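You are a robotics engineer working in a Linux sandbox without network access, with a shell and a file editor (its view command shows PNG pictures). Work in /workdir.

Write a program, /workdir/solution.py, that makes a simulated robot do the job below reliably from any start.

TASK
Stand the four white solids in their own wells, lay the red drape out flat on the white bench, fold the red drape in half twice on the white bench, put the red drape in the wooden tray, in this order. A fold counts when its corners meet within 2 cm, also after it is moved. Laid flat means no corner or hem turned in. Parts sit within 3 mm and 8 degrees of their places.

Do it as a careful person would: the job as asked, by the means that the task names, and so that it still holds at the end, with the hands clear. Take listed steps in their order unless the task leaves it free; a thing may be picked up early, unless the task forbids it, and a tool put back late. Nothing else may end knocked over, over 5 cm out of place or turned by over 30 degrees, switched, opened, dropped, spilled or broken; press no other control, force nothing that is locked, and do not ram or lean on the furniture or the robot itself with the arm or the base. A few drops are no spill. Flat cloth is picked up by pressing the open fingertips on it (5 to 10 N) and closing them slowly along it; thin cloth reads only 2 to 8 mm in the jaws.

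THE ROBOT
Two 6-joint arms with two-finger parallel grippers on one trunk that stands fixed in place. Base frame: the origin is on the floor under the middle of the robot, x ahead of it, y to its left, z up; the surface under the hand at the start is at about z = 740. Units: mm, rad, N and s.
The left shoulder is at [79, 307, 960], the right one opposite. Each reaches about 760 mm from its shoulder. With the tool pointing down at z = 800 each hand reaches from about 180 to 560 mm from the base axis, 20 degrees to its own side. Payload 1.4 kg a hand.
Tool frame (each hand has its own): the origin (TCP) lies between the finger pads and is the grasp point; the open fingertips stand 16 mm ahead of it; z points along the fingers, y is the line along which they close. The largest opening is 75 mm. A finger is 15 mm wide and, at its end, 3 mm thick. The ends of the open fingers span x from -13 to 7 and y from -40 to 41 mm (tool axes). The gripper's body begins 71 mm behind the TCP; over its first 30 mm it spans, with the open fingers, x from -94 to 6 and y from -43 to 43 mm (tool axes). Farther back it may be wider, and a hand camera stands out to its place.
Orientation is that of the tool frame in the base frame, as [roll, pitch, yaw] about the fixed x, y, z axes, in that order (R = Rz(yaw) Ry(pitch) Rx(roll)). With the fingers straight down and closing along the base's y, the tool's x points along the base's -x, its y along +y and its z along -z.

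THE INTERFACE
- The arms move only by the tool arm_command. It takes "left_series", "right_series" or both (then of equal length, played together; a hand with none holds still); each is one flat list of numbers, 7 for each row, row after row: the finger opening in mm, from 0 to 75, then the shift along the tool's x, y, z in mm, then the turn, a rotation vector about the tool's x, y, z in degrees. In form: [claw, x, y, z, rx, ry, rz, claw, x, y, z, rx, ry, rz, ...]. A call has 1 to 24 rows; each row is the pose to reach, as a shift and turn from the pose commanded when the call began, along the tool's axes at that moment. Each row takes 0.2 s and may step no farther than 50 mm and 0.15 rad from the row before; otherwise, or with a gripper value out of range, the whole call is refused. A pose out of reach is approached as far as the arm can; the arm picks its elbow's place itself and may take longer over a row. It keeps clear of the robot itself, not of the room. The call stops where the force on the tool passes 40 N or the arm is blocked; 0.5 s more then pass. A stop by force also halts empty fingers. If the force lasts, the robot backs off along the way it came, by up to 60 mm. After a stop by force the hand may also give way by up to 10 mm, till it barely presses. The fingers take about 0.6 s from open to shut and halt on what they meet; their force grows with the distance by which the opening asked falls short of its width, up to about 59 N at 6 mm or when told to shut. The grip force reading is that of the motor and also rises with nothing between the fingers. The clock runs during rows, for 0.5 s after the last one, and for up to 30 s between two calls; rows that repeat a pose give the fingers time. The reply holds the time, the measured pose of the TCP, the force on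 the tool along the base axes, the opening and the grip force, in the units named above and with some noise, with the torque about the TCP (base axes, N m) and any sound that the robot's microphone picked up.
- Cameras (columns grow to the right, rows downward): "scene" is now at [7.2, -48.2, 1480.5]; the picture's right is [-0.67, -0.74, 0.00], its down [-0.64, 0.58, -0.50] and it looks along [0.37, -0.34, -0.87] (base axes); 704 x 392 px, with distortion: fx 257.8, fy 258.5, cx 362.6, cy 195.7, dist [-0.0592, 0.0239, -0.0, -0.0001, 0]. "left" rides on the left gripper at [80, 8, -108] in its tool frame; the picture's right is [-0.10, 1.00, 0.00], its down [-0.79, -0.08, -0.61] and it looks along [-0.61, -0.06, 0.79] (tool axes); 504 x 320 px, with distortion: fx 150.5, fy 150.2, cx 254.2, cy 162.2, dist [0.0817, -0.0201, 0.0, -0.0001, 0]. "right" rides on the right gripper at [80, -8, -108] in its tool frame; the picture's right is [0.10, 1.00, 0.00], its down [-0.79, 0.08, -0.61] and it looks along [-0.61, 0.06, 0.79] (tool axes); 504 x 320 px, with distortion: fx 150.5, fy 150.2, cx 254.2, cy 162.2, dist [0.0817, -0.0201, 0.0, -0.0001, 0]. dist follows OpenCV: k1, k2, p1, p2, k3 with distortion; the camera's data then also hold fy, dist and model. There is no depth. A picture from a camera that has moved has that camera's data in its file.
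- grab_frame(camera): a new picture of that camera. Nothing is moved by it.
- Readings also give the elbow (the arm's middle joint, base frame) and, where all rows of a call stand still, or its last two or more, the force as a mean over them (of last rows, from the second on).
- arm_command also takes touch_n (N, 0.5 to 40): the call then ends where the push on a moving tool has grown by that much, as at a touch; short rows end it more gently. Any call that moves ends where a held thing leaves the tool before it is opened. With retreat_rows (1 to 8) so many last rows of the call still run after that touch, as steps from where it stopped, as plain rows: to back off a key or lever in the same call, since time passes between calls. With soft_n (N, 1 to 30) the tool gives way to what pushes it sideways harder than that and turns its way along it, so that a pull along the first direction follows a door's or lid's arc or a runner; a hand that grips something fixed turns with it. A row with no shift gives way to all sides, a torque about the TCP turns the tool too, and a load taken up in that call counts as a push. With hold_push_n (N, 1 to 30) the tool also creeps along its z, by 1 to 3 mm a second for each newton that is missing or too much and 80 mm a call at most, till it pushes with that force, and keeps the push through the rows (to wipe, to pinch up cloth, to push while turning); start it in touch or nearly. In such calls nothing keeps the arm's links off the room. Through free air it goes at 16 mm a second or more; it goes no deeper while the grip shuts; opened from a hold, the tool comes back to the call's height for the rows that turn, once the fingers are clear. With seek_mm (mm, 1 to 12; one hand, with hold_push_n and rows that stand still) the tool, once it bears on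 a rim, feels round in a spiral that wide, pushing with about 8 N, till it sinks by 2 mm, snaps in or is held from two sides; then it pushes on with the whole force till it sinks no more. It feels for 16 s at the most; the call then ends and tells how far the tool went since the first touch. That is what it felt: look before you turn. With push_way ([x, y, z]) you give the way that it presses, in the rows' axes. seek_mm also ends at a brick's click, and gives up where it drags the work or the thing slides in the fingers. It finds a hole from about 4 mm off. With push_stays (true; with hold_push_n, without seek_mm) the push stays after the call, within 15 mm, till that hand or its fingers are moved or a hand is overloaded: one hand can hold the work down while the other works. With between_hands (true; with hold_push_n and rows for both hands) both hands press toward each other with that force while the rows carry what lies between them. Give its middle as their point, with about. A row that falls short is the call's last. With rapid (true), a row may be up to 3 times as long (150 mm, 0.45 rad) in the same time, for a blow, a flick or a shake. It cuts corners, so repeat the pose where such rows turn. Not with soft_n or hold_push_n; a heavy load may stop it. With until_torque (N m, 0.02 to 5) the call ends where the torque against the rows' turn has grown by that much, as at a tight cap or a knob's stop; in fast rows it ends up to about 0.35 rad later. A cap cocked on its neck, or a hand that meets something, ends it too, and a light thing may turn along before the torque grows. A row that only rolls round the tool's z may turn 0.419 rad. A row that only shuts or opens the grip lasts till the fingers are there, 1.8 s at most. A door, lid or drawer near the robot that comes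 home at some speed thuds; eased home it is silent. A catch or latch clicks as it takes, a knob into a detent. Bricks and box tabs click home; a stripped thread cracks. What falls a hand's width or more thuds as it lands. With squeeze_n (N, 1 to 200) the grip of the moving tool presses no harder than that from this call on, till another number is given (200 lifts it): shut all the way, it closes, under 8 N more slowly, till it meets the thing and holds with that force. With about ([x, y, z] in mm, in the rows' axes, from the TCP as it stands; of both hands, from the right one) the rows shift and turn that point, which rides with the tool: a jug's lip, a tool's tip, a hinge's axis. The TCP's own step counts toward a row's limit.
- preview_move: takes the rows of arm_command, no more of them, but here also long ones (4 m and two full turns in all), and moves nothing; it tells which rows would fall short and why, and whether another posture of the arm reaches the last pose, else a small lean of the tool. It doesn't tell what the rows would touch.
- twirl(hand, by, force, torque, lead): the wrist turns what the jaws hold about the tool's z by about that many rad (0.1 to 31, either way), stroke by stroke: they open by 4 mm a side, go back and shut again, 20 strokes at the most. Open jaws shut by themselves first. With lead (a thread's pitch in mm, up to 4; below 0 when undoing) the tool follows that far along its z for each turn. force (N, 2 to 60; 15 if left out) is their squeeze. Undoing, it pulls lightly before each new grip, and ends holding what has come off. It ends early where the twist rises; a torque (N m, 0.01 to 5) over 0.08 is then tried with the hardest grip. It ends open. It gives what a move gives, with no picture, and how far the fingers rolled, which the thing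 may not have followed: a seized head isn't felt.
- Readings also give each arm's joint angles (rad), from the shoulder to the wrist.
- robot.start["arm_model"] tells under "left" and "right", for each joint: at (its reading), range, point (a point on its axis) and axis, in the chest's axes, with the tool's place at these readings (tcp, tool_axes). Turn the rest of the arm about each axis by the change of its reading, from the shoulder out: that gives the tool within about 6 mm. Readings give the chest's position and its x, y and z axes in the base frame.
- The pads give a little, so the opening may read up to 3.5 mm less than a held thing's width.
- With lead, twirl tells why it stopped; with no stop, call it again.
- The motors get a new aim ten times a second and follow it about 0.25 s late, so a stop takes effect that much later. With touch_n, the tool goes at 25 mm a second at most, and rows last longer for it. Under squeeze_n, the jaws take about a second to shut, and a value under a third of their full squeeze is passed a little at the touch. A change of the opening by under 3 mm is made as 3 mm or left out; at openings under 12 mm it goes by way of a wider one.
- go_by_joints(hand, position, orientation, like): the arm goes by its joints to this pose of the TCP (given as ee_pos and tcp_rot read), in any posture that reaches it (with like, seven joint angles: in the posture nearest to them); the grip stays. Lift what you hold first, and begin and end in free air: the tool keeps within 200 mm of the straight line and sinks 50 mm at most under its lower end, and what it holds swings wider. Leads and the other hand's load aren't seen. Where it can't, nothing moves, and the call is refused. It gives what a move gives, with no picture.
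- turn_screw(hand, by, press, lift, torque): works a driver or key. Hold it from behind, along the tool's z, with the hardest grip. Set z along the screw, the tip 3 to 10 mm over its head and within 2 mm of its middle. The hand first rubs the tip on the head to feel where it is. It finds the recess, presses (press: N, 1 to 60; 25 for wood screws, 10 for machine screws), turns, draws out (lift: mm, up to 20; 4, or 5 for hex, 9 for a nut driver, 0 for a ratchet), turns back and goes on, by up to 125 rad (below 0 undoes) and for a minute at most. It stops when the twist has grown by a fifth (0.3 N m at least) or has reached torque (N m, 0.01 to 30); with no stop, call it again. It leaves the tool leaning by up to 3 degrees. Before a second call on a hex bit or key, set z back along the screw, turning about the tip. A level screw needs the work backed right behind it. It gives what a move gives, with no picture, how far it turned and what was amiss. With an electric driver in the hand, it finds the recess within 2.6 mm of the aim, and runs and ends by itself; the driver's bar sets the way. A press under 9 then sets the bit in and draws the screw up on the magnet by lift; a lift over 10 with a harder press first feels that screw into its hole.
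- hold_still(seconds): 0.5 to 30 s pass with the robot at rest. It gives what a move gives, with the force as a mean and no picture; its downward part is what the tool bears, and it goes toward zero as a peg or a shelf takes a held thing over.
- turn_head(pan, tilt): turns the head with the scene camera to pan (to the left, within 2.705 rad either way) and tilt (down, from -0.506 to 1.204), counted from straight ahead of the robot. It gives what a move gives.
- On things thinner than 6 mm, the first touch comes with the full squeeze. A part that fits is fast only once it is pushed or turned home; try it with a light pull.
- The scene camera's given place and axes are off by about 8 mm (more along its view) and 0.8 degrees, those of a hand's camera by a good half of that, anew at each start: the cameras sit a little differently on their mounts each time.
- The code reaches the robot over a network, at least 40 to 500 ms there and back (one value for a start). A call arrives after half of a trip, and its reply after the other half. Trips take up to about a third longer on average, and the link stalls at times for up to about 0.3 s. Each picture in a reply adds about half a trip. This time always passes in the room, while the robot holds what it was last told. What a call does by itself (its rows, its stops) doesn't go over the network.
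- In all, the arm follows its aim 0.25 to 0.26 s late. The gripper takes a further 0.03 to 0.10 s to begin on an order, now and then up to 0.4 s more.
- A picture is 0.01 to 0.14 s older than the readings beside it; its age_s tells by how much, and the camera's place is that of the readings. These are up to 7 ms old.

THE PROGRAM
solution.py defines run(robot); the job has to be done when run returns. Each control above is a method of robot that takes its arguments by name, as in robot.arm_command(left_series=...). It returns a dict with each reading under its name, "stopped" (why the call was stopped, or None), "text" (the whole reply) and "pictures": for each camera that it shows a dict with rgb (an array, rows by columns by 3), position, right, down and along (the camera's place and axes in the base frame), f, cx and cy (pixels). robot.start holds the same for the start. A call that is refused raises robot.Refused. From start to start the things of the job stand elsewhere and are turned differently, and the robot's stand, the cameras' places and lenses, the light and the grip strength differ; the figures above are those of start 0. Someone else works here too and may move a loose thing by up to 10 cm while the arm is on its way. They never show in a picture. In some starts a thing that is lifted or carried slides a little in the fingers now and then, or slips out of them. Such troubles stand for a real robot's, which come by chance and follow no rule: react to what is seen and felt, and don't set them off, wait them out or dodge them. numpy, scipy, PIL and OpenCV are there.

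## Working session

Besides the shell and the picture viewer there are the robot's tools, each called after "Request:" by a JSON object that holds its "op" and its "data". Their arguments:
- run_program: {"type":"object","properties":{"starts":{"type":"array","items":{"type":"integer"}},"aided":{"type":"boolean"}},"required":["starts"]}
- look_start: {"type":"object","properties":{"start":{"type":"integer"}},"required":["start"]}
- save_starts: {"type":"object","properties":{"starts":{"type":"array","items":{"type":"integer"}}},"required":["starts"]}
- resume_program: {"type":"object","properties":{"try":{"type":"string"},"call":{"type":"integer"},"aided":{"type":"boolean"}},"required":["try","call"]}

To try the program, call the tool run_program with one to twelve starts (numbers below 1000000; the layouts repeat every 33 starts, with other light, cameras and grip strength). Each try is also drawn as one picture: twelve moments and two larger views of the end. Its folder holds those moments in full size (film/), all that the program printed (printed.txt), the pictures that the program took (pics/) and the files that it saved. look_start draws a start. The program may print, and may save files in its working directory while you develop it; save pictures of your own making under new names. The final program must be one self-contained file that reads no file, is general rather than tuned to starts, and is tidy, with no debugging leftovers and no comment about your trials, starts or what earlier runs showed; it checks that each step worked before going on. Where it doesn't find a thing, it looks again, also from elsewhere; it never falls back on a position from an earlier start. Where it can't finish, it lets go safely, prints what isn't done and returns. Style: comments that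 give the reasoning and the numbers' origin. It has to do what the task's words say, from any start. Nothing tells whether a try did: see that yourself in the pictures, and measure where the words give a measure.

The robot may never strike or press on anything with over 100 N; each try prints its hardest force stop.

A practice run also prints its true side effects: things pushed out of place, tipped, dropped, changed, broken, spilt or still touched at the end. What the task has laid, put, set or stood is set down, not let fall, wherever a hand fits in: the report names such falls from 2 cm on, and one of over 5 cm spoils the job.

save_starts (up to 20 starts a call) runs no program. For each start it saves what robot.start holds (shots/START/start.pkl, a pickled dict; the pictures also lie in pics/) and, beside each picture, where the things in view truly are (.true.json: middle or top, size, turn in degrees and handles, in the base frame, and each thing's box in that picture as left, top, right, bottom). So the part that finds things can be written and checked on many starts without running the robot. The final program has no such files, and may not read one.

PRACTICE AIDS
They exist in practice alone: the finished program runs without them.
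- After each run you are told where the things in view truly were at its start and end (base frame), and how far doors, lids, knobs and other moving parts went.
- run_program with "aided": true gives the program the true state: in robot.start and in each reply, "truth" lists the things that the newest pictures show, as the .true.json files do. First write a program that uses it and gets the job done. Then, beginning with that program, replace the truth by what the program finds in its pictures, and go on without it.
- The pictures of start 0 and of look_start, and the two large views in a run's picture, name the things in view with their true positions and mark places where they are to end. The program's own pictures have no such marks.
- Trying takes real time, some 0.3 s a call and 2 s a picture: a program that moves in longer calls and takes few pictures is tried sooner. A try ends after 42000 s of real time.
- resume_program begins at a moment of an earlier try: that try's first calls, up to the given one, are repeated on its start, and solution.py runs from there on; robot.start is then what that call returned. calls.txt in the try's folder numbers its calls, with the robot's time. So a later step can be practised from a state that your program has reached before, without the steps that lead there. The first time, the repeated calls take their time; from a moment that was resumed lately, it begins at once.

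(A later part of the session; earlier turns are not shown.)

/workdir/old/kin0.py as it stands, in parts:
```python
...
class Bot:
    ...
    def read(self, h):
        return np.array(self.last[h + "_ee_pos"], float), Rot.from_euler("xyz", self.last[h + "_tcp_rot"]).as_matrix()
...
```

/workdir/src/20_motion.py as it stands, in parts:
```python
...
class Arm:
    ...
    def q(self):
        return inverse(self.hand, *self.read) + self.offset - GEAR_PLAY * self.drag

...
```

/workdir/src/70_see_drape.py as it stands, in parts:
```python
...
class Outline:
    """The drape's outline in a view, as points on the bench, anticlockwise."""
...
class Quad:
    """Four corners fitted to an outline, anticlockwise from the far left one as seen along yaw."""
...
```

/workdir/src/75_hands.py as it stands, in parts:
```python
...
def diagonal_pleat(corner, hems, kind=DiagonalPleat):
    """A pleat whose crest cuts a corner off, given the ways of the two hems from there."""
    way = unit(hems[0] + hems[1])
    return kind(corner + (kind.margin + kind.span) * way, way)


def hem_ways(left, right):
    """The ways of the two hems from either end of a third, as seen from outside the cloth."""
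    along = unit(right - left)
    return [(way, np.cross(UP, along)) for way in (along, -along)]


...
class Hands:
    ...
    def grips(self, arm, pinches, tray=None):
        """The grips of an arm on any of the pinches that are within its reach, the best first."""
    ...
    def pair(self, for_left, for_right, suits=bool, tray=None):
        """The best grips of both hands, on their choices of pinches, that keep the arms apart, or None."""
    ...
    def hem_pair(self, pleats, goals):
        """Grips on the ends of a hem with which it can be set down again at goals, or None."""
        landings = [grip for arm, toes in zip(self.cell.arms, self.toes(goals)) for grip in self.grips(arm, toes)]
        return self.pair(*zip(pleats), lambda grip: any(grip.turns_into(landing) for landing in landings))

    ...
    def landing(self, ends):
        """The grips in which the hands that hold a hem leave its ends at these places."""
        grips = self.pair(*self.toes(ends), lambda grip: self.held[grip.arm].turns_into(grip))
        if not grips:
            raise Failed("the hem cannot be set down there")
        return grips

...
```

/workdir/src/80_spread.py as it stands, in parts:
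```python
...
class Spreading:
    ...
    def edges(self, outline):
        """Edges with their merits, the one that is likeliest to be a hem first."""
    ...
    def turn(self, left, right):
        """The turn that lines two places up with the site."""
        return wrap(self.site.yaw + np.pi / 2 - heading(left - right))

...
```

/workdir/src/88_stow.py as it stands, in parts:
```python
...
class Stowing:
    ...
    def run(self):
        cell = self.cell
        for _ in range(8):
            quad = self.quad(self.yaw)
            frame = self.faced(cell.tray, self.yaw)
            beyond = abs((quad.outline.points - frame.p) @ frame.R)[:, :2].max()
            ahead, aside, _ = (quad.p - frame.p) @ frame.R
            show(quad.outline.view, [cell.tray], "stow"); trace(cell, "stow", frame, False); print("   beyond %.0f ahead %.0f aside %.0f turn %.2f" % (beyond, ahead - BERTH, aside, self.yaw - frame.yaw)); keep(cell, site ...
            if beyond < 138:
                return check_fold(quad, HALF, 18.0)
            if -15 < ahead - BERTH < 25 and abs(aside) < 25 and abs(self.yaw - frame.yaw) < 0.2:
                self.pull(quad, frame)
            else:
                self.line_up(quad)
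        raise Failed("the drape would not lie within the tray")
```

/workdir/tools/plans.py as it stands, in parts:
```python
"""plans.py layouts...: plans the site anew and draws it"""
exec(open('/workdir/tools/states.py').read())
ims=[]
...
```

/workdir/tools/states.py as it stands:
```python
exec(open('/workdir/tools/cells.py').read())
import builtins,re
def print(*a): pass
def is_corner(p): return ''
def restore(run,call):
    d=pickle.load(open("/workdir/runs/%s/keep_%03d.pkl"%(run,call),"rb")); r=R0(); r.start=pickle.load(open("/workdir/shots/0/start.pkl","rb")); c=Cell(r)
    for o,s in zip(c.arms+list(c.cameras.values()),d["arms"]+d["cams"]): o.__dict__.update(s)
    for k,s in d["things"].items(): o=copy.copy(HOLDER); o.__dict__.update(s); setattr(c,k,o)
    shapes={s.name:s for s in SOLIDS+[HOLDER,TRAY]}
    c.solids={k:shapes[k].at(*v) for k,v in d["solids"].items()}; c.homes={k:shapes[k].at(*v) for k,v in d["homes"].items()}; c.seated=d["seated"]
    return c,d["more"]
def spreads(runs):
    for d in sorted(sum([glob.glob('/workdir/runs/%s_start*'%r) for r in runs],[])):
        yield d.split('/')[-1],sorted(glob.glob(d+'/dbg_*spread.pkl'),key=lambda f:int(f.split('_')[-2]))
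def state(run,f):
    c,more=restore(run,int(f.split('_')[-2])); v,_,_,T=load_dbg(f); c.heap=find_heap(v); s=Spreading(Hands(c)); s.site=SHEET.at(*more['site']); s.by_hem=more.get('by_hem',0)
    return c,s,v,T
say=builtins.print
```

```bash
cd /workdir && cat src/20_motion.py; sed -n '/def arms_gap/,/^$/p;/ARMS_APART/p' src/10_kin.py
```

```text
# -------------------------------------------------------------------- motion

# The joints are springs (N m per rad) with dry friction: each comes to rest
# short of its aim by DEAD_BAND, half the width of its hysteresis loop.
STIFFNESS = np.array([80.0, 80.0, 80.0, 10.0, 10.0, 10.0])
DEAD_BAND = np.radians([0.3, 1.45, 1.0, 0.8, 0.65, 0.55])
# Behind the motor, each link trails by the play of its gear.
GEAR_PLAY = np.radians([0.14, 0.08, 0.04, 0.04, 0.07, 0.08])
JITTER = np.radians(0.15)  # the scatter of where a joint comes to rest
ROW_MM, ROW_RAD, CALL_ROWS = 48.0, 0.145, 24  # just inside arm_command's limits
ARMS_APART = 25.0  # each arm may trail its command by some 10 mm
DETOURS = sorted(itertools.product(range(0, 121, 20), range(-60, 121, 20)), key=lambda d: np.hypot(*d))
LIFT = 95.0  # how far a hand comes straight down and goes straight up
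CLEAR_Z = BENCH_Z + 115  # a hand above this passes over everything on the bench


def spread_over(knots, count, way=None):
    """So many even steps through knots that lie so far along a way; the first knot is left out."""
    way = np.arange(len(knots)) if way is None else way
    return np.array([np.interp(np.linspace(0, way[-1], count + 1)[1:], way, k) for k in np.transpose(knots)]).T


class Arm:
    """One arm: what it was told, what it reads, and how its readings err."""

    def __init__(self, hand, reading):
        self.hand, self.shoulder = hand, SHOULDER[hand]
        self.ahead = inverse(hand, self.shoulder + [300, 0, -100], tool_turn(0))
        self.set_error(np.zeros(12))
        self.wall = level(0), 1000.0  # the way to the wall behind the bench and its distance, once they are known
        self.update(reading)
        self.told, self.claw = self.read, OPEN  # the pose that the next rows count from
        self.forget_aim()

    def forget_aim(self):
        self.drag = np.zeros(6)  # the way that each joint last moved, -1 to 1
        self.aim = self.q        # the true joint angles that are aimed at
        self.push = np.zeros(3)  # the force that the tool is asked to exert
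        self.trim = np.zeros(6)  # what settling has added to the command

    def set_error(self, error):
        """Six joint offsets, then a shift and a turn of the whole arm.

        The shift is counted at a tool ahead of the shoulder, where it is least.
        """
        self.error, self.offset, self.turn = error, error[:6], turn_matrix(error[9:])
        read, true = (forward(self.hand, self.ahead + d)[0] for d in (0, self.offset))
        self.shift = read + error[6:9] - self.turn @ true

    def tool(self, q):
        """The true pose of the tool at true joint angles."""
        p, R = forward(self.hand, q)
        return self.turn @ p + self.shift, self.turn @ R

    def joints(self, p, R):
        return inverse(self.hand, (p - self.shift) @ self.turn, self.turn.T @ R)

    def update(self, reading):
        turn = Rotation.from_euler("xyz", reading[self.hand + "_tcp_rot"]).as_matrix()
        self.read = (np.array(reading[self.hand + "_ee_pos"], float), turn)
        self.width = float(reading[self.hand + "_width"])
        self.force = np.array(reading[self.hand + "_contact_force"], float)

    @property
    def q(self):
        return inverse(self.hand, *self.read) + self.offset - GEAR_PLAY * self.drag

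    @property
    def pose(self):
        return self.tool(self.q)

    @property
    def goal(self):
        return self.tool(self.aim)

    def leeways(self, p, R):
        """About the radians left to the joint stops, to singular elbow, wrist and shoulder, to robot, wall and bench."""
        q = self.joints(p, R)
        short = norm(self.tool(q)[0] - p) if q[2] <= ELBOW_STRAIGHT else 0.0
        centres, radii = p + OPEN_HAND[:, :3] @ R.T, OPEN_HAND[:, 3]
        # Within 0.35 rad of a straight elbow, its friction alone reads as 40 N and stops the arm.
        return np.append(np.minimum(q - self.offset - Q_LOW, Q_HIGH + self.offset - q),
                         [0.5 * (q[2] - ELBOW_STRAIGHT - 0.35) - short / 100, 1.25 - abs(q[4] - np.pi / 2),
                          (norm((p - R @ HAND - self.shoulder)[:2]) - 45) / 300,
                          (body_gap(self.hand, q - self.offset) - 10) / 150,
                          (self.wall[1] - centres @ self.wall[0] - radii).min() / 200,
                          (centres[:, 2] - radii - BENCH_Z)[BEHIND_FINGERS].min() / 70])

    def leeway(self, p, R):
        return self.leeways(p, R).min()

    def line(self, p, R=None, step=30.0, rows=1, start=None):
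        """Joint rows that take the tool along a straight line."""
        p0, R0 = start or self.goal
        turn = turn_vector(R0.T @ (R0 if R is None else R))
        n = int(np.ceil(max(rows, norm(p - p0) / step, norm(turn) * 280 / step)))
        return [self.joints(p0 + t * (p - p0), R0 @ turn_matrix(t * turn))
                for t in np.arange(1, n + 1) / n]

    def swing(self, p, R, floor=CLEAR_Z, step=40.0):
        """Joint rows to a pose: by the joints, but over floor and round the robot itself."""
        def cleared(q):
            place, turn = self.tool(q)
            lowest = (place[2] + OPEN_HAND[:, :3] @ turn[2] - OPEN_HAND[:, 3]).min()
            place = place + max(0.0, floor - lowest) * UP
            out = level(heading(place - self.shoulder))
            for rise, away in DETOURS:
                if self.leeway(place + rise * UP + away * out, turn) > enough:
                    return self.joints(place + rise * UP + away * out, turn)
            return q

        enough = min(0.08, self.leeway(p, R), self.leeway(*self.goal)) - 0.01
        end = self.joints(p, R)
        knots = np.array([self.aim, *map(cleared, np.linspace(self.aim, end, 25)), end])
        poses = [self.tool(q) for q in knots]
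        way = np.cumsum([0] + [max(norm(b[0] - a[0]), 300 * norm(turn_vector(a[1].T @ b[1])), 1e-3)
                               for a, b in zip(poses, poses[1:])])
        self.trim = np.zeros(6)
        return spread_over(knots, int(np.ceil(way[-1] / step)), way)

    def order(self, q, push):
        """The pose to command so that the joints come to q and the tool exerts push."""
        self.drag = np.clip(self.drag + (q - self.aim) / 0.002, -1, 1)
        self.aim, self.push = q, push
        points, _, p, _ = chain(self.hand, q)
        band = DEAD_BAND.copy()
        # The shoulder's friction grows with its load, so with the wrist's reach.
        band[1] *= 0.55 + 0.45 * norm((points[3] - points[1])[:2]) / 380
        spring = jacobian(self.hand, q)[:3].T @ push / 1000 / STIFFNESS
        told = q - self.offset + self.drag * (band + GEAR_PLAY) + spring + self.trim
        told[2] = max(told[2], ELBOW_STRAIGHT + 0.1)
        return forward(self.hand, np.clip(told, Q_LOW + 0.04, Q_HIGH - 0.04))

    def make_up(self):
        """Add to the command what each joint still lacks, where that is more than its jitter."""
        lack = self.aim - self.q
        matters = abs(lack) > JITTER + GEAR_PLAY
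        # A joint that has gone too far must cross its dead band again, and then tends to jump.
        back = matters & (lack * self.drag < 0)
        self.trim += matters * lack - back * np.sign(lack) * 2 * JITTER
        self.drag = np.where(matters, np.sign(lack), self.drag)


def in_short_rows(tracks):
    """The same tracks, with rows put in wherever a step is longer than arm_command takes."""
    rows = {arm: [arm.told] for arm in tracks}
    for poses in zip(*tracks.values()):
        steps = [(p - old[-1][0], turn_vector(old[-1][1].T @ R), claw)
                 for (p, R, claw), old in zip(poses, rows.values())]
        parts = int(max(max(norm(shift) / ROW_MM, norm(turn) / ROW_RAD) for shift, turn, _ in steps)) + 1
        for (shift, turn, claw), old in zip(steps, rows.values()):
            p, R = old[-1][:2]
            old += [(p + t * shift, R @ turn_matrix(t * turn), claw) for t in np.arange(1, parts + 1) / parts]
    return {arm: old[1:] for arm, old in rows.items()}


class Rig:
    """The robot with its two arms."""

    def __init__(self, robot):
        self.robot = robot
        self.left, self.right = self.arms = [Arm(hand, robot.start) for hand in SIDE]
        self.reply = robot.start

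    def note(self, reply):
        self.reply = reply
        for arm in self.arms:
            arm.update(reply)

    def play(self, paths, claw=None, push=(0, 0, 0), rest=2):
        """Run joint rows ({arm: rows}) while the opening and the push ramp to new values, for all or by arm.

        The wrists need two rows of rest to catch up.
        """
        n = max(len(path) for path in paths.values())
        tracks = {arm: [] for arm in paths}
        for arm, path in paths.items():
            claw0, push0 = arm.claw, arm.push
            claw1, push1 = (value[arm] if isinstance(value, dict) else value for value in (claw, push))
            claw1 = claw0 if claw1 is None else claw1
            for t, q in zip(np.arange(1, n + 1) / n, spread_over([arm.aim, *path], n)):
                pose = arm.order(q, push0 + t * (np.asarray(push1) - push0))
                opening = claw0 + t * (claw1 - claw0)
                # To narrow openings the fingers go by way of a wider one, which would ruck the cloth up.
                tracks[arm].append((*pose, opening * (opening > 13)))
            tracks[arm] += tracks[arm][-1:] * rest
        self.follow(tracks)

    def follow(self, tracks):
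        """Command poses ({arm: [(place, turn, opening)]}), call after call.

        A joint that sticks in its dead band can stop a call as blocked, and a change in a pinched
        fold as a lost load. These are worth going on after, as is a joint that grazes its end.
        """
        stops = 0
        while any(tracks.values()):
            tracks = in_short_rows(tracks)
            done = min(CALL_ROWS, *map(len, tracks.values()))
            series = {}
            for arm, track in tracks.items():
                p0, R0 = arm.told
                series[arm.hand + "_series"] = [
                    float(x) for p, R, claw in track[:done]
                    for x in (np.clip(claw, 0, OPEN), *(R0.T @ (p - p0)), *np.degrees(turn_vector(R0.T @ R)))]
            self.note(self.robot.arm_command(**series))
            short = re.search(".*out of reach.*", self.reply["text"])
            trouble = self.reply["stopped"] or (short and short[0])
            if trouble:
                print("  !", trouble[:150], [a.width for a in tracks])  # dev
                row = re.search(r"row (\d+)", trouble)
                done, stops = min(done, int(row[1])) if row else done, stops + 1 + ("outside" in trouble)
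            for arm, track in tracks.items():
                arm.told, arm.claw = track[done - 1][:2], track[done - 1][2]
                if trouble:
                    self.resync(arm)
            if trouble and (stops > 3 or not re.search("blocked|left the|at its end|this posture", trouble)):
                for arm in tracks:
                    arm.forget_aim()
                raise Stopped(trouble)
            tracks = {arm: track[done - bool(trouble and not short):] for arm, track in tracks.items()}

    def resync(self, arm):
        """Make the commanded pose known again by commanding the present one in the base frame."""
        p, R = arm.told = arm.read
        try:
            self.note(self.robot.go_by_joints(
                hand=arm.hand, position=p.tolist(),
                orientation=Rotation.from_matrix(R).as_euler("xyz").tolist(),
                like=list(self.reply[arm.hand + "_joint angles"])))
        except self.robot.Refused as refusal:
            print("The commanded pose is taken from the reading:", refusal)

    def move(self, arm, p, R=None, step=30.0, **options):
        self.play({arm: arm.line(p, R, step)}, **options)

    def stay(self, arms, rows, **options):
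        """Rows in which only the opening or the push changes."""
        self.play({arm: [arm.aim] * rows for arm in arms}, **options)

    def settle(self, arms, within=2.5, tries=3):
        """Correct the command till the tools read within so many mm of their goals."""
        for _ in range(tries):
            off = [arm for arm in arms if norm(arm.pose[0] - arm.goal[0]) > within]
            if not off:
                return
            for arm in off:
                arm.make_up()
            self.stay(off, 2, rest=0)

    def travel(self, arm, p, R, floor=CLEAR_Z, **options):
        self.travel_all({arm: (p, R)}, floor, **options)

    def travel_all(self, poses, floor=CLEAR_Z, **options):
        """Swing arms to poses ({arm: pose}), bowing outward or one after the other if that keeps them apart."""
        def gaps(rows):
            return np.array([arms_gap(*(dict(zip(rows, row)).get(arm, arm.aim) for arm in self.arms))
                             for row in zip(*rows.values())])

        paths = {arm: [arm.aim, *arm.swing(*pose, floor)] for arm, pose in poses.items()}
        n, choices = max(map(len, paths.values())) - 1, []
        bow = np.outer(np.minimum(1, 2 * np.sin(np.linspace(0, np.pi, n + 1)[1:])), [-1, 0, 0, 0, 0, 0])
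        enough = min(ARMS_APART, *gaps({arm: (path[0], path[-1]) for arm, path in paths.items()})) - 2
        for aside, late in itertools.product((0.0, 0.15, 0.3, 0.5, 0.7), (None, *paths)[:2 * len(paths) - 1]):
            rows = {arm: spread_over(path, n) + aside * bow for arm, path in paths.items()}
            if aside and min(arm.leeway(*arm.tool(q)) for arm in rows for q in rows[arm]) < 0:
                continue
            if late:
                rows = {arm: np.pad(rows[arm], [(n, 0) if arm is late else (0, n), (0, 0)], "edge") for arm in rows}
            choices.append((gaps(rows).min(), rows))
            if choices[-1][0] > enough:
                break
        self.play(max(choices, key=first)[1], **options)

    def let_go(self, arms, claw):
        """Ease the push, open and rise from where the hands truly are."""
        poses = {arm: arm.pose for arm in arms}
        for arm in arms:
            arm.trim = np.zeros(6)
        self.play({arm: arm.line(*pose) for arm, pose in poses.items()}, rest=1)
        self.stay(arms, 3, claw=claw, rest=1)
        self.play({arm: arm.line(p + np.clip(CLEAR_Z + 45 - p[2], 0, LIFT) * UP, step=12)
                   for arm, (p, _) in poses.items()})

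    def back_off(self, arms):
        """After a stop: take the hands a little up and toward their shoulders, as far as they go."""
        for arm in arms:
            arm.forget_aim()
            try:
                back = at_height(arm.shoulder - arm.goal[0], 0)
                self.move(arm, arm.goal[0] + (norm(back) - 300) / 5 * unit(back) + 40 * UP, step=20)
            except Stopped as trouble:
                print(f"The {arm.hand} hand is held up: {trouble}")

    def park(self, arms, tries=4):
        """Swing arms, folded short, to their own sides, out of the scene camera's way."""
        poses = {}
        for arm in arms:
            yaw = -SIDE[arm.hand] * np.radians(118)
            place = arm.shoulder + 210 * level(yaw) + 20 * UP
            if norm(arm.goal[0] - place) > 30:
                poses[arm] = place, tool_turn(yaw)
        try:
            if poses:
                self.travel_all(poses)
        except Stopped:
            if tries == 1:
                raise
            self.back_off(poses)
            self.park(arms, tries - 1)
def arms_gap(left, right):
    """Clearance between the arms at these joint angles."""
    return (cdist(arm_balls("left", left), arm_balls("right", right)) - LINK_RADII[:, None] - LINK_RADII).min()
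```

```bash
cd /workdir && cat > /tmp/t.py <<'E'
exec(open('/workdir/tools/states.py').read())
for run,call in (('163_start24',98),('163_start24',291),('163_start24',306),('163_start24',344),('163_start24',487)):
    c,s,v,T=state(run,'/workdir/runs/%s/dbg_%03d_spread.pkl'%(run,call)); o=Outline(v); q=Quad(o,s.site.yaw); h=s.hands
    say(call,'landing',s.landing()[:,:2].ravel().round(),'quad',q.corners[:,:2].round().ravel())
    for m,e in s.edges(o)[:4]:
        tips=np.array([t.p for t in e.tips]); ways=hem_ways(*tips)
        say('  %.2f'%m,tips[:,:2].round().ravel(),[round(float(t.cornerness),2) for t in e.tips],'span %.0f bulge %.0f hollow %.0f'%(e.span,e.bulge,e.hollow),e.is_hem,'turn %.2f'%s.turn(*tips))
        if e.is_hem:
            pl=[diagonal_pleat(*x) for x in zip(tips,ways)]
            say('     grips',[len(h.grips(a,[p])) for a,p in zip(c.arms,pl)],bool(h.pair(*zip(pl))),bool(h.hem_pair(pl,s.landing())))
E
python3 /tmp/t.py; grep -E "^site|^shift|width " runs/163_start24/log.txt; sed -n '/def arm_balls/,/^def arms_gap/p' src/10_kin.py
```

```text
98 landing [ 221. -180.  290. -569.] quad [ 616. -155.  491. -142.  319. -476.  657. -454.]
  0.07 [ 489. -136.  323. -476.] [0.38, 0.84] span 378 bulge 47 hollow 1 False turn 0.63
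  0.04 [ 323. -476.  672. -437.] [0.84, 0.06] span 351 bulge 34 hollow 3 False turn -1.51
  0.02 [ 672. -437.  626. -182.] [0.06, 0.0] span 259 bulge 7 hollow 16 False turn 3.14
  0.01 [ 672. -437.  610. -160.] [0.06, 0.0] span 284 bulge 15 hollow 14 False turn 3.10
291 landing [ 221. -180.  290. -569.] quad [ 638. -114.  383. -151.  441. -549.  702. -506.]
  0.47 [ 384. -153.  441. -553.] [0.8, 0.33] span 404 bulge 2 hollow 3 True turn 0.03
     grips [0, 9] False False
  0.39 [ 650. -119.  384. -153.] [0.86, 0.8] span 268 bulge 7 hollow 1 False turn 1.62
  0.27 [ 704. -517.  650. -119.] [0.1, 0.86] span 403 bulge -0 hollow 13 True turn -3.10
     grips [0, 0] False False
  0.06 [ 441. -553.  704. -517.] [0.33, 0.1] span 265 bulge -2 hollow 12 False turn -1.53
306 landing [ 221. -180.  290. -569.] quad [ 479. -127.  216. -170.  288. -565.  544. -523.]
  0.37 [ 478. -129.  221. -171.] [0.92, 0.88] span 260 bulge 2 hollow 2 False turn 1.58
  0.29 [ 545. -532.  478. -129.] [0.12, 0.92] span 408 bulge 1 hollow 3 False turn -3.13
  0.00 [ 221. -171.  545. -532.] [0.88, 0.12] span 485 bulge 213 hollow -1 False turn -0.56
  0.00 [ 545. -532.  221. -171.] [0.12, 0.88] span 485 bulge 217 hollow 1 False turn 2.58
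344 landing [ 221. -180.  290. -569.] quad [ 534. -103.  226. -172.  289. -569.  559. -521.]
  0.34 [ 530. -124.  228. -174.] [0.51, 0.88] span 307 bulge 12 hollow 3 False turn 1.58
  0.25 [ 572. -523.  530. -124.] [0.22, 0.51] span 402 bulge 1 hollow 8 True turn -3.07
     grips [0, 14] False False
  0.06 [ 458. -124.  228. -174.] [0.0, 0.88] span 236 bulge 0 hollow 13 False turn 1.53
  0.00 [ 572. -523.  458. -124.] [0.22, 0.0] span 415 bulge 68 hollow 2 False turn 3.04
487 landing [ 221. -180.  290. -569.] quad [ 642.  -19.  387. -294.  400. -383.  677. -533.]
  0.05 [ 581.  -85.  388. -297.] [0.0, 0.43] span 287 bulge 4 hollow 13 False turn 0.92
  0.04 [ 400. -383.  700. -520.] [0.91, 0.0] span 330 bulge 31 hollow 2 False turn -0.97
  0.03 [ 625.  -74.  388. -297.] [0.02, 0.43] span 325 bulge 24 hollow 2 False turn 0.99
  0.02 [ 700. -520.  642.  -96.] [0.0, 0.0] span 428 bulge 1 hollow 26 False turn -3.10
site [ 450. -340.] 10 7.65 16 [array([24., 96.]), array([-69.3,   0. ])]
shift holder [24. 96.] 0 0.03 right [-67. -38.   0.] 16.0 45 call 41
   width 13.9
shift tray [-69.3   0. ] 0 0.82 right [  -0. -137.   -2.] 5.0 -5 call 56
   width 4.8
def arm_balls(hand, q):
    """The centres of the balls that cover an arm from its shoulder to its fingers."""
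    points, _, p, R = chain(hand, q)
    frames = [(point, rz(SIDE[hand] * q[0]) @ ry(pitch)) for point, pitch in zip(points[1:4], np.cumsum(q[1:4]))]
    return np.vstack([p + balls[:, :3] @ R.T for (p, R), balls in zip(frames + [(p, R)], LINK_BALLS)])


def arms_gap(left, right):
```

```bash
cd /workdir && cat src/60_solids.py
```

```text
# --------------------------------------------------------- seating the solids

SOLIDS = [CUBE, HEXAGON, CYLINDER, BALL]  # the round ones last: they leave the fingers most choice
PAD = np.array([-2.0, 0.0, 5.0])  # the point between the pads that is put on a solid's axis
WELL_DEPTH = 16.0
BALL_SINKS = 24.0 - np.sqrt(24.0 ** 2 - 17.0 ** 2)  # it rests on its well's rim
DIP = np.radians(12)  # a tilt that lets a corner of the foot some 5 mm into the well


def grip_pose(solid, lean):
    """The tool's pose with the pads on a ball's middle or on the upper half of a prism."""
    R = solid.R @ tool_turn(0, lean)
    rise = 0.0 if solid.name == BALL.name else 0.22 * solid.height
    return solid.place(rise * UP) - R @ PAD, R


def seated_pose(shape, holder):
    sinks = BALL_SINKS if shape.name == BALL.name else WELL_DEPTH
    return shape.at(holder.place(WELLS[shape.name][0] + (shape.height / 2 - sinks) * UP), holder.R)


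def holds(arm, solid):
    return arm.claw == 0 and -5 < arm.width - solid.across < 1.5


class Seating:
    """The first step: each solid into its well."""

    def __init__(self, cell):
        self.cell = cell
        self.faint = set()  # the names of the solids that a hand's camera has missed although they were there
        self.relayed = set()

    def run(self):
        cell = self.cell
        self.locate(SOLIDS, [cell.board.p], 190)
        # Beyond 660 mm a well takes a lean so flat that the hand's camera meets the bench.
        beyond = norm((cell.holder.p - cell.nearest_arm(cell.holder.p).shoulder)[:2]) + 54 - 660
        if beyond > 0:
            self.fetch_holder(np.clip(beyond + 15, 25, 70))
        self.finish()

    def finish(self):
        """Go on till every solid is seen to sit in its well."""
        cell = self.cell
        for _ in range(20):
            if len(cell.seated) == len(SOLIDS):
                self.check()
                if len(cell.seated) == len(SOLIDS):
                    return
            self.next_move()
        raise Failed("the solids would not all go into their wells")

    def others(self, *solids):
        """What may hide a part of these solids."""
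        names = [solid.name for solid in solids]
        return [other for other in (self.cell.holder, *self.cell.solids.values()) if other.name not in names]

    def locate(self, shapes, places, radius):
        """Look for solids round one place after the other, then at the likeliest one from new sides."""
        cell, views, found = self.cell, [[] for _ in places], [[(0.0, None)] for _ in places]

        def weakest(i):
            return min(map(first, found[i]))

        for visit in range(len(places) + 2):
            i = visit if visit < len(places) else max(range(len(places)), key=weakest)
            views[i] += cell.inspect(cell.nearest_arm(places[i]), at_height(places[i], BENCH_Z + 35), 260, 5)
            floors = [0.0, HOLDER.height] if len(shapes) == 1 and cell.holder.gap(places[i]) < radius else [0.0]
            if views[i]:
                found[i] = find_solids(shapes, views[i], places[i], radius, floors, self.others(*shapes))
                print("locate", places[i][:2], *["%.2f %s" % (s, (miss(b) or "")[9:]) for s, b in found[i]])  # dev
            # The more views agree, the less likely is a fit by chance.
            if weakest(i) > (0.45 if visit == i else 0.3):
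                break
        best = max(range(len(places)), key=weakest)
        if weakest(best) < 0.2:
            raise Failed("a solid is nowhere to be seen")
        cell.solids.update({solid.name: solid for _, solid in found[best]})

    def search(self, solid, last_seen):
        """Find a solid again: where the bench looks changed from the head, or on the way that it went."""
        cell, way = self.cell, np.array([solid.p, last_seen + 1]) * [1, 1, 0]
        cell.seated.discard(solid.name)
        view = cell.glance()
        ratio = np.log((view.grey + 0.05) / (cell.first_glance.grey + 0.05))
        changed = (abs(ratio - np.median(ratio)) > 0.08) & view.white & view.open & cell.first_glance.open
        change = cv2.GaussianBlur(from_above(view, changed, BENCH_Z + 15), (0, 0), 20 / MAP_STEP)
        change[cell.edge_gap(MAP) < 10] = 0
        for known in [other.p for other in self.others(solid, HOLDER)] + cell.vacated:
            change[norm((MAP - known)[..., :2]) < 55] = 0
        change /= 1 + (segment_distance(MAP, *way) / 200) ** 2
        places = []
        while change.max() > 0.08 and len(places) < 3:
            places.append(MAP[np.unravel_index(change.argmax(), change.shape)])
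            print("search", solid.name, places[-1], "%.2f" % change.max())  # dev
            change[norm(MAP - places[-1]) < 120] = 0
        for place in np.linspace(*way, 5):
            places += [place] * all(norm(place - p) > 100 for p in places)
        places.sort(key=lambda place: segment_distance(place, *way) > 110)
        self.locate([solid], [at_height(p, BENCH_Z + 20) for p in places], 120)
        if norm(cell.solids[solid.name].p - solid.p) < 10:
            self.faint.add(solid.name)

    def easiest(self, arm, solid, lean, spare):
        """Which of a solid's twins is the easiest to hold with that lean and spare opening."""
        cell, balls = self.cell, hand_balls(solid.across + spare)
        obstacles = cell.obstacles(but=solid)
        # Judged 3 mm higher: it does no harm if the fingertips touch down beside the solid.
        return max(((cell.ease(arm, *grip_pose(twin.raised(3), lean), balls, obstacles), twin)
                    for twin in solid.twins()), key=first)

    def plan(self, solid, goal):
        """The ease, arm, lean and twins of the easiest way to bring solid to goal in one grip."""
        plans = [(-np.inf,)]
        for arm in self.cell.arms:
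            for lean in [0.0] if solid.name == BALL.name else LEANS:
                put, end = self.easiest(arm, goal, lean, 12)
                if put > max(plans, key=first)[0]:
                    take, start = self.easiest(arm, solid, lean, 22)
                    plans.append((min(take, put), arm, lean, start, end))
        return max(plans, key=first)

    def relay(self, solid, goal):
        """A plan that stands the solid on a free spot from where one grip gets it to goal."""
        cell, plans = self.cell, [(-np.inf,)]
        spots = (MAP[::14, ::14] + (BENCH_Z + 5) * UP).reshape(-1, 3)
        room = np.min([thing.gap(spots) for thing in cell.obstacles()] + [cell.edge_gap(spots)], 0)
        spots = spots[(room > 60) & (spots[:, 0] > 240)]
        shoulders = [cell.nearest_arm(p).shoulder for p in (solid.p, goal.p)]
        strain = np.max([abs(norm(spots - shoulder) - 450) for shoulder in shoulders], 0)
        for spot in spots[np.argsort(strain)[:12]]:
            facing = heading(spot - shoulders[1]) + cell.chance.uniform(-0.4, 0.4)
            stand = solid.at(at_height(spot, BENCH_Z + solid.height / 2), rz(facing))
            ease, *way = self.plan(solid, stand)
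            plans.append((min(ease, self.plan(stand, goal)[0]), *way))
            if plans[-1][0] > 3 * EASY:
                break
        return max(plans, key=first)

    def next_move(self):
        cell = self.cell
        waiting = [solid for solid in cell.solids.values() if solid.name not in cell.seated]
        for solid in waiting:
            goal = seated_pose(solid, cell.holder)
            ways = [(*self.plan(solid, goal), self.insert)]
            # A ball that is put down may roll away.
            if ways[0][0] < EASY or ways[0][0] < 2 * EASY and solid.name not in (BALL.name, *self.relayed):
                ways.append((*self.relay(solid, goal), self.set_down))
                self.relayed.add(solid.name)
            ease, *way = max(ways, key=first)
            print(solid.name, way[-1].__name__, ["%.2f" % w[0] for w in ways], way[1:] and (way[0].hand, round(np.degrees(way[1]))), "call", SPY[0].calls)  # dev
            if ease > EASY:
                return self.transfer(*way)
        self.fetch_holder(40)

    def fetch_holder(self, distance):
        """Pull the holder toward the nearer arm, by the way that leaves it the most room."""
        cell = self.cell
        toward = heading(cell.nearest_arm(cell.holder.p).shoulder - cell.holder.p)
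        goals = [cell.holder.at(cell.holder.p + distance / np.cos(aside) * level(toward + aside))
                 for aside in (0, -0.3, 0.3, -0.6, 0.6)]
        loose = [thing for thing in cell.obstacles(but=HOLDER) if thing.name not in cell.seated]
        cell.shift(cell.holder, max(goals, key=lambda goal: min(15, room_round(goal, loose))))

    def transfer(self, arm, lean, start, end, finish):
        """Move one solid; after a mishap, put it back or find out where it has got to."""
        cell, held = self.cell, None
        cell.park([other for other in cell.arms if other is not arm])
        try:
            start, held = self.take(arm, start, lean)
            try:
                cell.move(arm, *grip_pose(start.raised(LIFT), lean), step=15, rest=0)
                finish(arm, held, end)
                cell.vacated.append(start.p)
            except Failed as trouble:
                if not holds(arm, held):
                    raise
                print(f"Putting the {start.name} back: {trouble}.")
                self.set_down(arm, held, start)
                cell.glance()
        except Failed as trouble:
            print(f"Looking for the {start.name} again: {trouble}.")
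            last_seen = arm.pose[0] if held else start.p
            cell.let_go([arm], OPEN)
            self.search(start, last_seen)

    def take(self, arm, solid, lean):
        """Look at a solid again on the way down and grip it; gives its pose, and that in the hand."""
        cell, others, views = self.cell, self.others(solid), []
        cell.travel(arm, *grip_pose(solid.raised(LIFT), lean), claw=solid.across + 22, rest=3)
        for height in (35, 10):
            views.append(cell.look(arm))
            fit = fit_solid(solid, views, others, (5, 5, 1.5, 0, 0, 0.04))
            print("   look", solid.name, "%.2f" % solid_score(fit, views, others, unseen=0.6)[0], miss(fit))  # dev
            if solid_score(fit, views, others, unseen=0.6)[0] > 0.3:
                solid = fit
            elif solid.name not in self.faint:
                raise Failed("it is not where it was seen")
            cell.move(arm, *grip_pose(solid.raised(height), lean), step=12, rest=3)
            if height == 10 and arm.pose[0][2] > arm.goal[0][2] + 8:
                raise Failed("a finger has landed on it")
            cell.settle([arm])
        cell.move(arm, *grip_pose(solid, lean), step=4, rest=1)
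        cell.stay([arm], 4, claw=0.0)
        if not holds(arm, solid):
            raise Failed(f"the fingers read {arm.width:.0f} mm on it")
        held = solid.within(*arm.pose)
        # The pads have centred it and squared it up.
        return solid, held.at(held.p * [1, 0, 1], tool_turn(0, lean).T)

    def in_hand(self, arm, held):
        """A view from the hand, and the held solid's pose in the hand as that shows it.

        A solid slides downward, if at all. One view hardly tells a turn between
        the pads from a shift, so a turn is believed only if it fits clearly better.
        """
        if not holds(arm, held):
            raise Failed("it has slipped out")
        view = self.cell.look(arm)
        expected = held.carried_by(*view.tool)
        slides = -np.arange(0, 25.0)[:, None] * UP
        scores = solid_score(expected, [view], shifts=slides, blur=1.2) + 0.004 * slides[:, 2]
        slid = fit_solid(expected.at(expected.p + slides[scores.argmax()]), [view], (), (0.7, 0.7, 2, 0, 0, 0))
        fits = [(max(solid_score(slid, [view])[0] + 0.15, 0.62), slid)]
        for angle in np.radians([-30, -15, 0, 15, 30]):
            turned = held.at(held.p - PAD).carried_by(PAD, ry(angle)).carried_by(*view.tool)
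            turned = fit_solid(turned, [view], (), (2, 0.3, 2, 0, 0.1, 0), (7, 5, 4, 3, 2, 2), view.tool[1])
            fits.append((solid_score(turned, [view])[0], turned))
        fit = max(fits, key=first)[1]
        print("   held", np.array([f[0] for f in fits]) * 10, fit.p - expected.p, miss(fit)); show(view, [fit, expected], "held")  # dev
        return view, fit.within(*view.tool)

    def set_down(self, arm, held, goal):
        cell = self.cell
        cell.travel(arm, *held.carrier(goal.raised(LIFT)), CLEAR_Z + 10, rest=3)
        _, held = self.in_hand(arm, held)
        cell.move(arm, *held.carrier(goal.raised(12)), step=15)
        cell.move(arm, *held.carrier(goal), step=3, push=-2 * UP)
        cell.solids[held.name] = goal.at(at_height(held.carried_by(*arm.pose).p, goal.p[2]))
        cell.let_go([arm], held.across + 14)

    def insert(self, arm, held, goal):
        """Bring the held solid over its well, look at both, put it in and check that it has sunk."""
        cell, seat, height = self.cell, goal.within(self.cell.holder.p, self.cell.holder.R), LIFT
        for _ in range(10):
            if cell.ease(arm, *held.carrier(goal.raised(15)), hand_balls(held.across), self.others(held)) < 0:
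                raise Failed("its well is out of reach now")
            pose = held.carrier(goal.raised(height))
            cell.play({arm: arm.swing(*pose, CLEAR_Z + 10) if height == LIFT else arm.line(*pose, 15)}, rest=3)
            view, held = self.in_hand(arm, held)
            if not cell.refind(cell.holder, view, [held.carried_by(*view.tool)]) and height == LIFT:
                cell.glance()
                cell.travel(arm, *pose, CLEAR_Z + 10, rest=0)
            old, goal = goal, seat.carried_by(cell.holder.p, cell.holder.R)
            if norm(goal.p - old.p) > 15:
                height = LIFT
            elif height == LIFT:
                height = WELL_DEPTH + 25
            else:
                self.lower_into_well(arm, held, goal)
                off = held.carried_by(*arm.pose).p - goal.p
                print("   down", off, arm.force)  # dev
                if off[2] < 7 and norm(off[:2]) < 9:
                    cell.solids[held.name] = goal
                    cell.seated.add(held.name)
                    return cell.let_go([arm], held.across + 14)
                height = LIFT
        raise Failed("it does not go into its well")

    def lower_into_well(self, arm, held, goal):
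        """Dip a corner of the foot into the well, slide it to the well's corner and stand it up.

        The well's walls then guide the soft wrist, which can't be aimed to the 1 mm they leave.
        """
        cell = self.cell
        obstacles, balls = cell.obstacles(but=held), hand_balls(held.across)

        def tipped(way, beyond, height, tilt):
            """The tool's pose with the foot's corner at way so far beyond and above the well's."""
            R = turn_matrix(tilt * np.cross(UP, unit(goal.R @ way))) @ goal.R
            foot = way - held.height / 2 * UP
            corner = goal.place(foot + beyond * unit(way)) + (WELL_DEPTH + height) * UP
            return held.carrier(goal.at(corner - R @ foot, R))

        if held.name == BALL.name:
            cell.move(arm, *held.carrier(goal.raised(12)), step=6)
            cell.settle([arm])
        else:
            way = max(held.corners[:held.sides] * [1, 1, 0],
                      key=lambda way: cell.ease(arm, *tipped(way, 0, -5, DIP), balls, obstacles)
                      + cell.chance.uniform(0, 0.1))
            cell.move(arm, *tipped(way, -9, 9, DIP), step=12)
            cell.settle([arm])
            for *stage, side_push in ((-8, -5, DIP, 0), (5, -9, DIP, 1), (3, -WELL_DEPTH, 0, 1)):
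                cell.play({arm: arm.line(*tipped(way, *stage), step=8, rows=5)}, rest=0,
                          push=side_push * unit(goal.R @ way) - 1.5 * UP)
        cell.play({arm: arm.line(*held.carrier(goal), rows=4)}, push=-2 * UP)

    def check(self):
        """Look at the filled holder; a solid that doesn't sit in its well is taken up again."""
        cell = self.cell
        views = cell.inspect(cell.nearest_arm(cell.holder.p), cell.holder.p + 30 * UP, 230, 4)
        holder = fit_solid(cell.holder, views, self.others(HOLDER), (5, 5, 2, 0, 0, 0.05), edges=wood_edges)
        for solid in self.others(HOLDER):
            seat, others = seated_pose(solid, holder), self.others(solid)
            tilt = 0.0 if solid.name == BALL.name else 0.1
            fit = fit_solid(seat, views, others, (3, 3, 3, tilt, tilt, 0))
            print("check", solid.name, "%.2f" % solid_score(fit, views, others, unseen=0.6)[0], fit.p - seat.p, miss(fit))  # dev
            if (solid_score(fit, views, others, unseen=0.6)[0] < 0.2 or norm(fit.p - seat.p) > 6
                    or fit.R[2, 2] < np.cos(np.radians(6))):
                print(f"The {solid.name} does not sit in its well.")
                cell.seated.discard(solid.name)
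                cell.solids[solid.name] = fit
```

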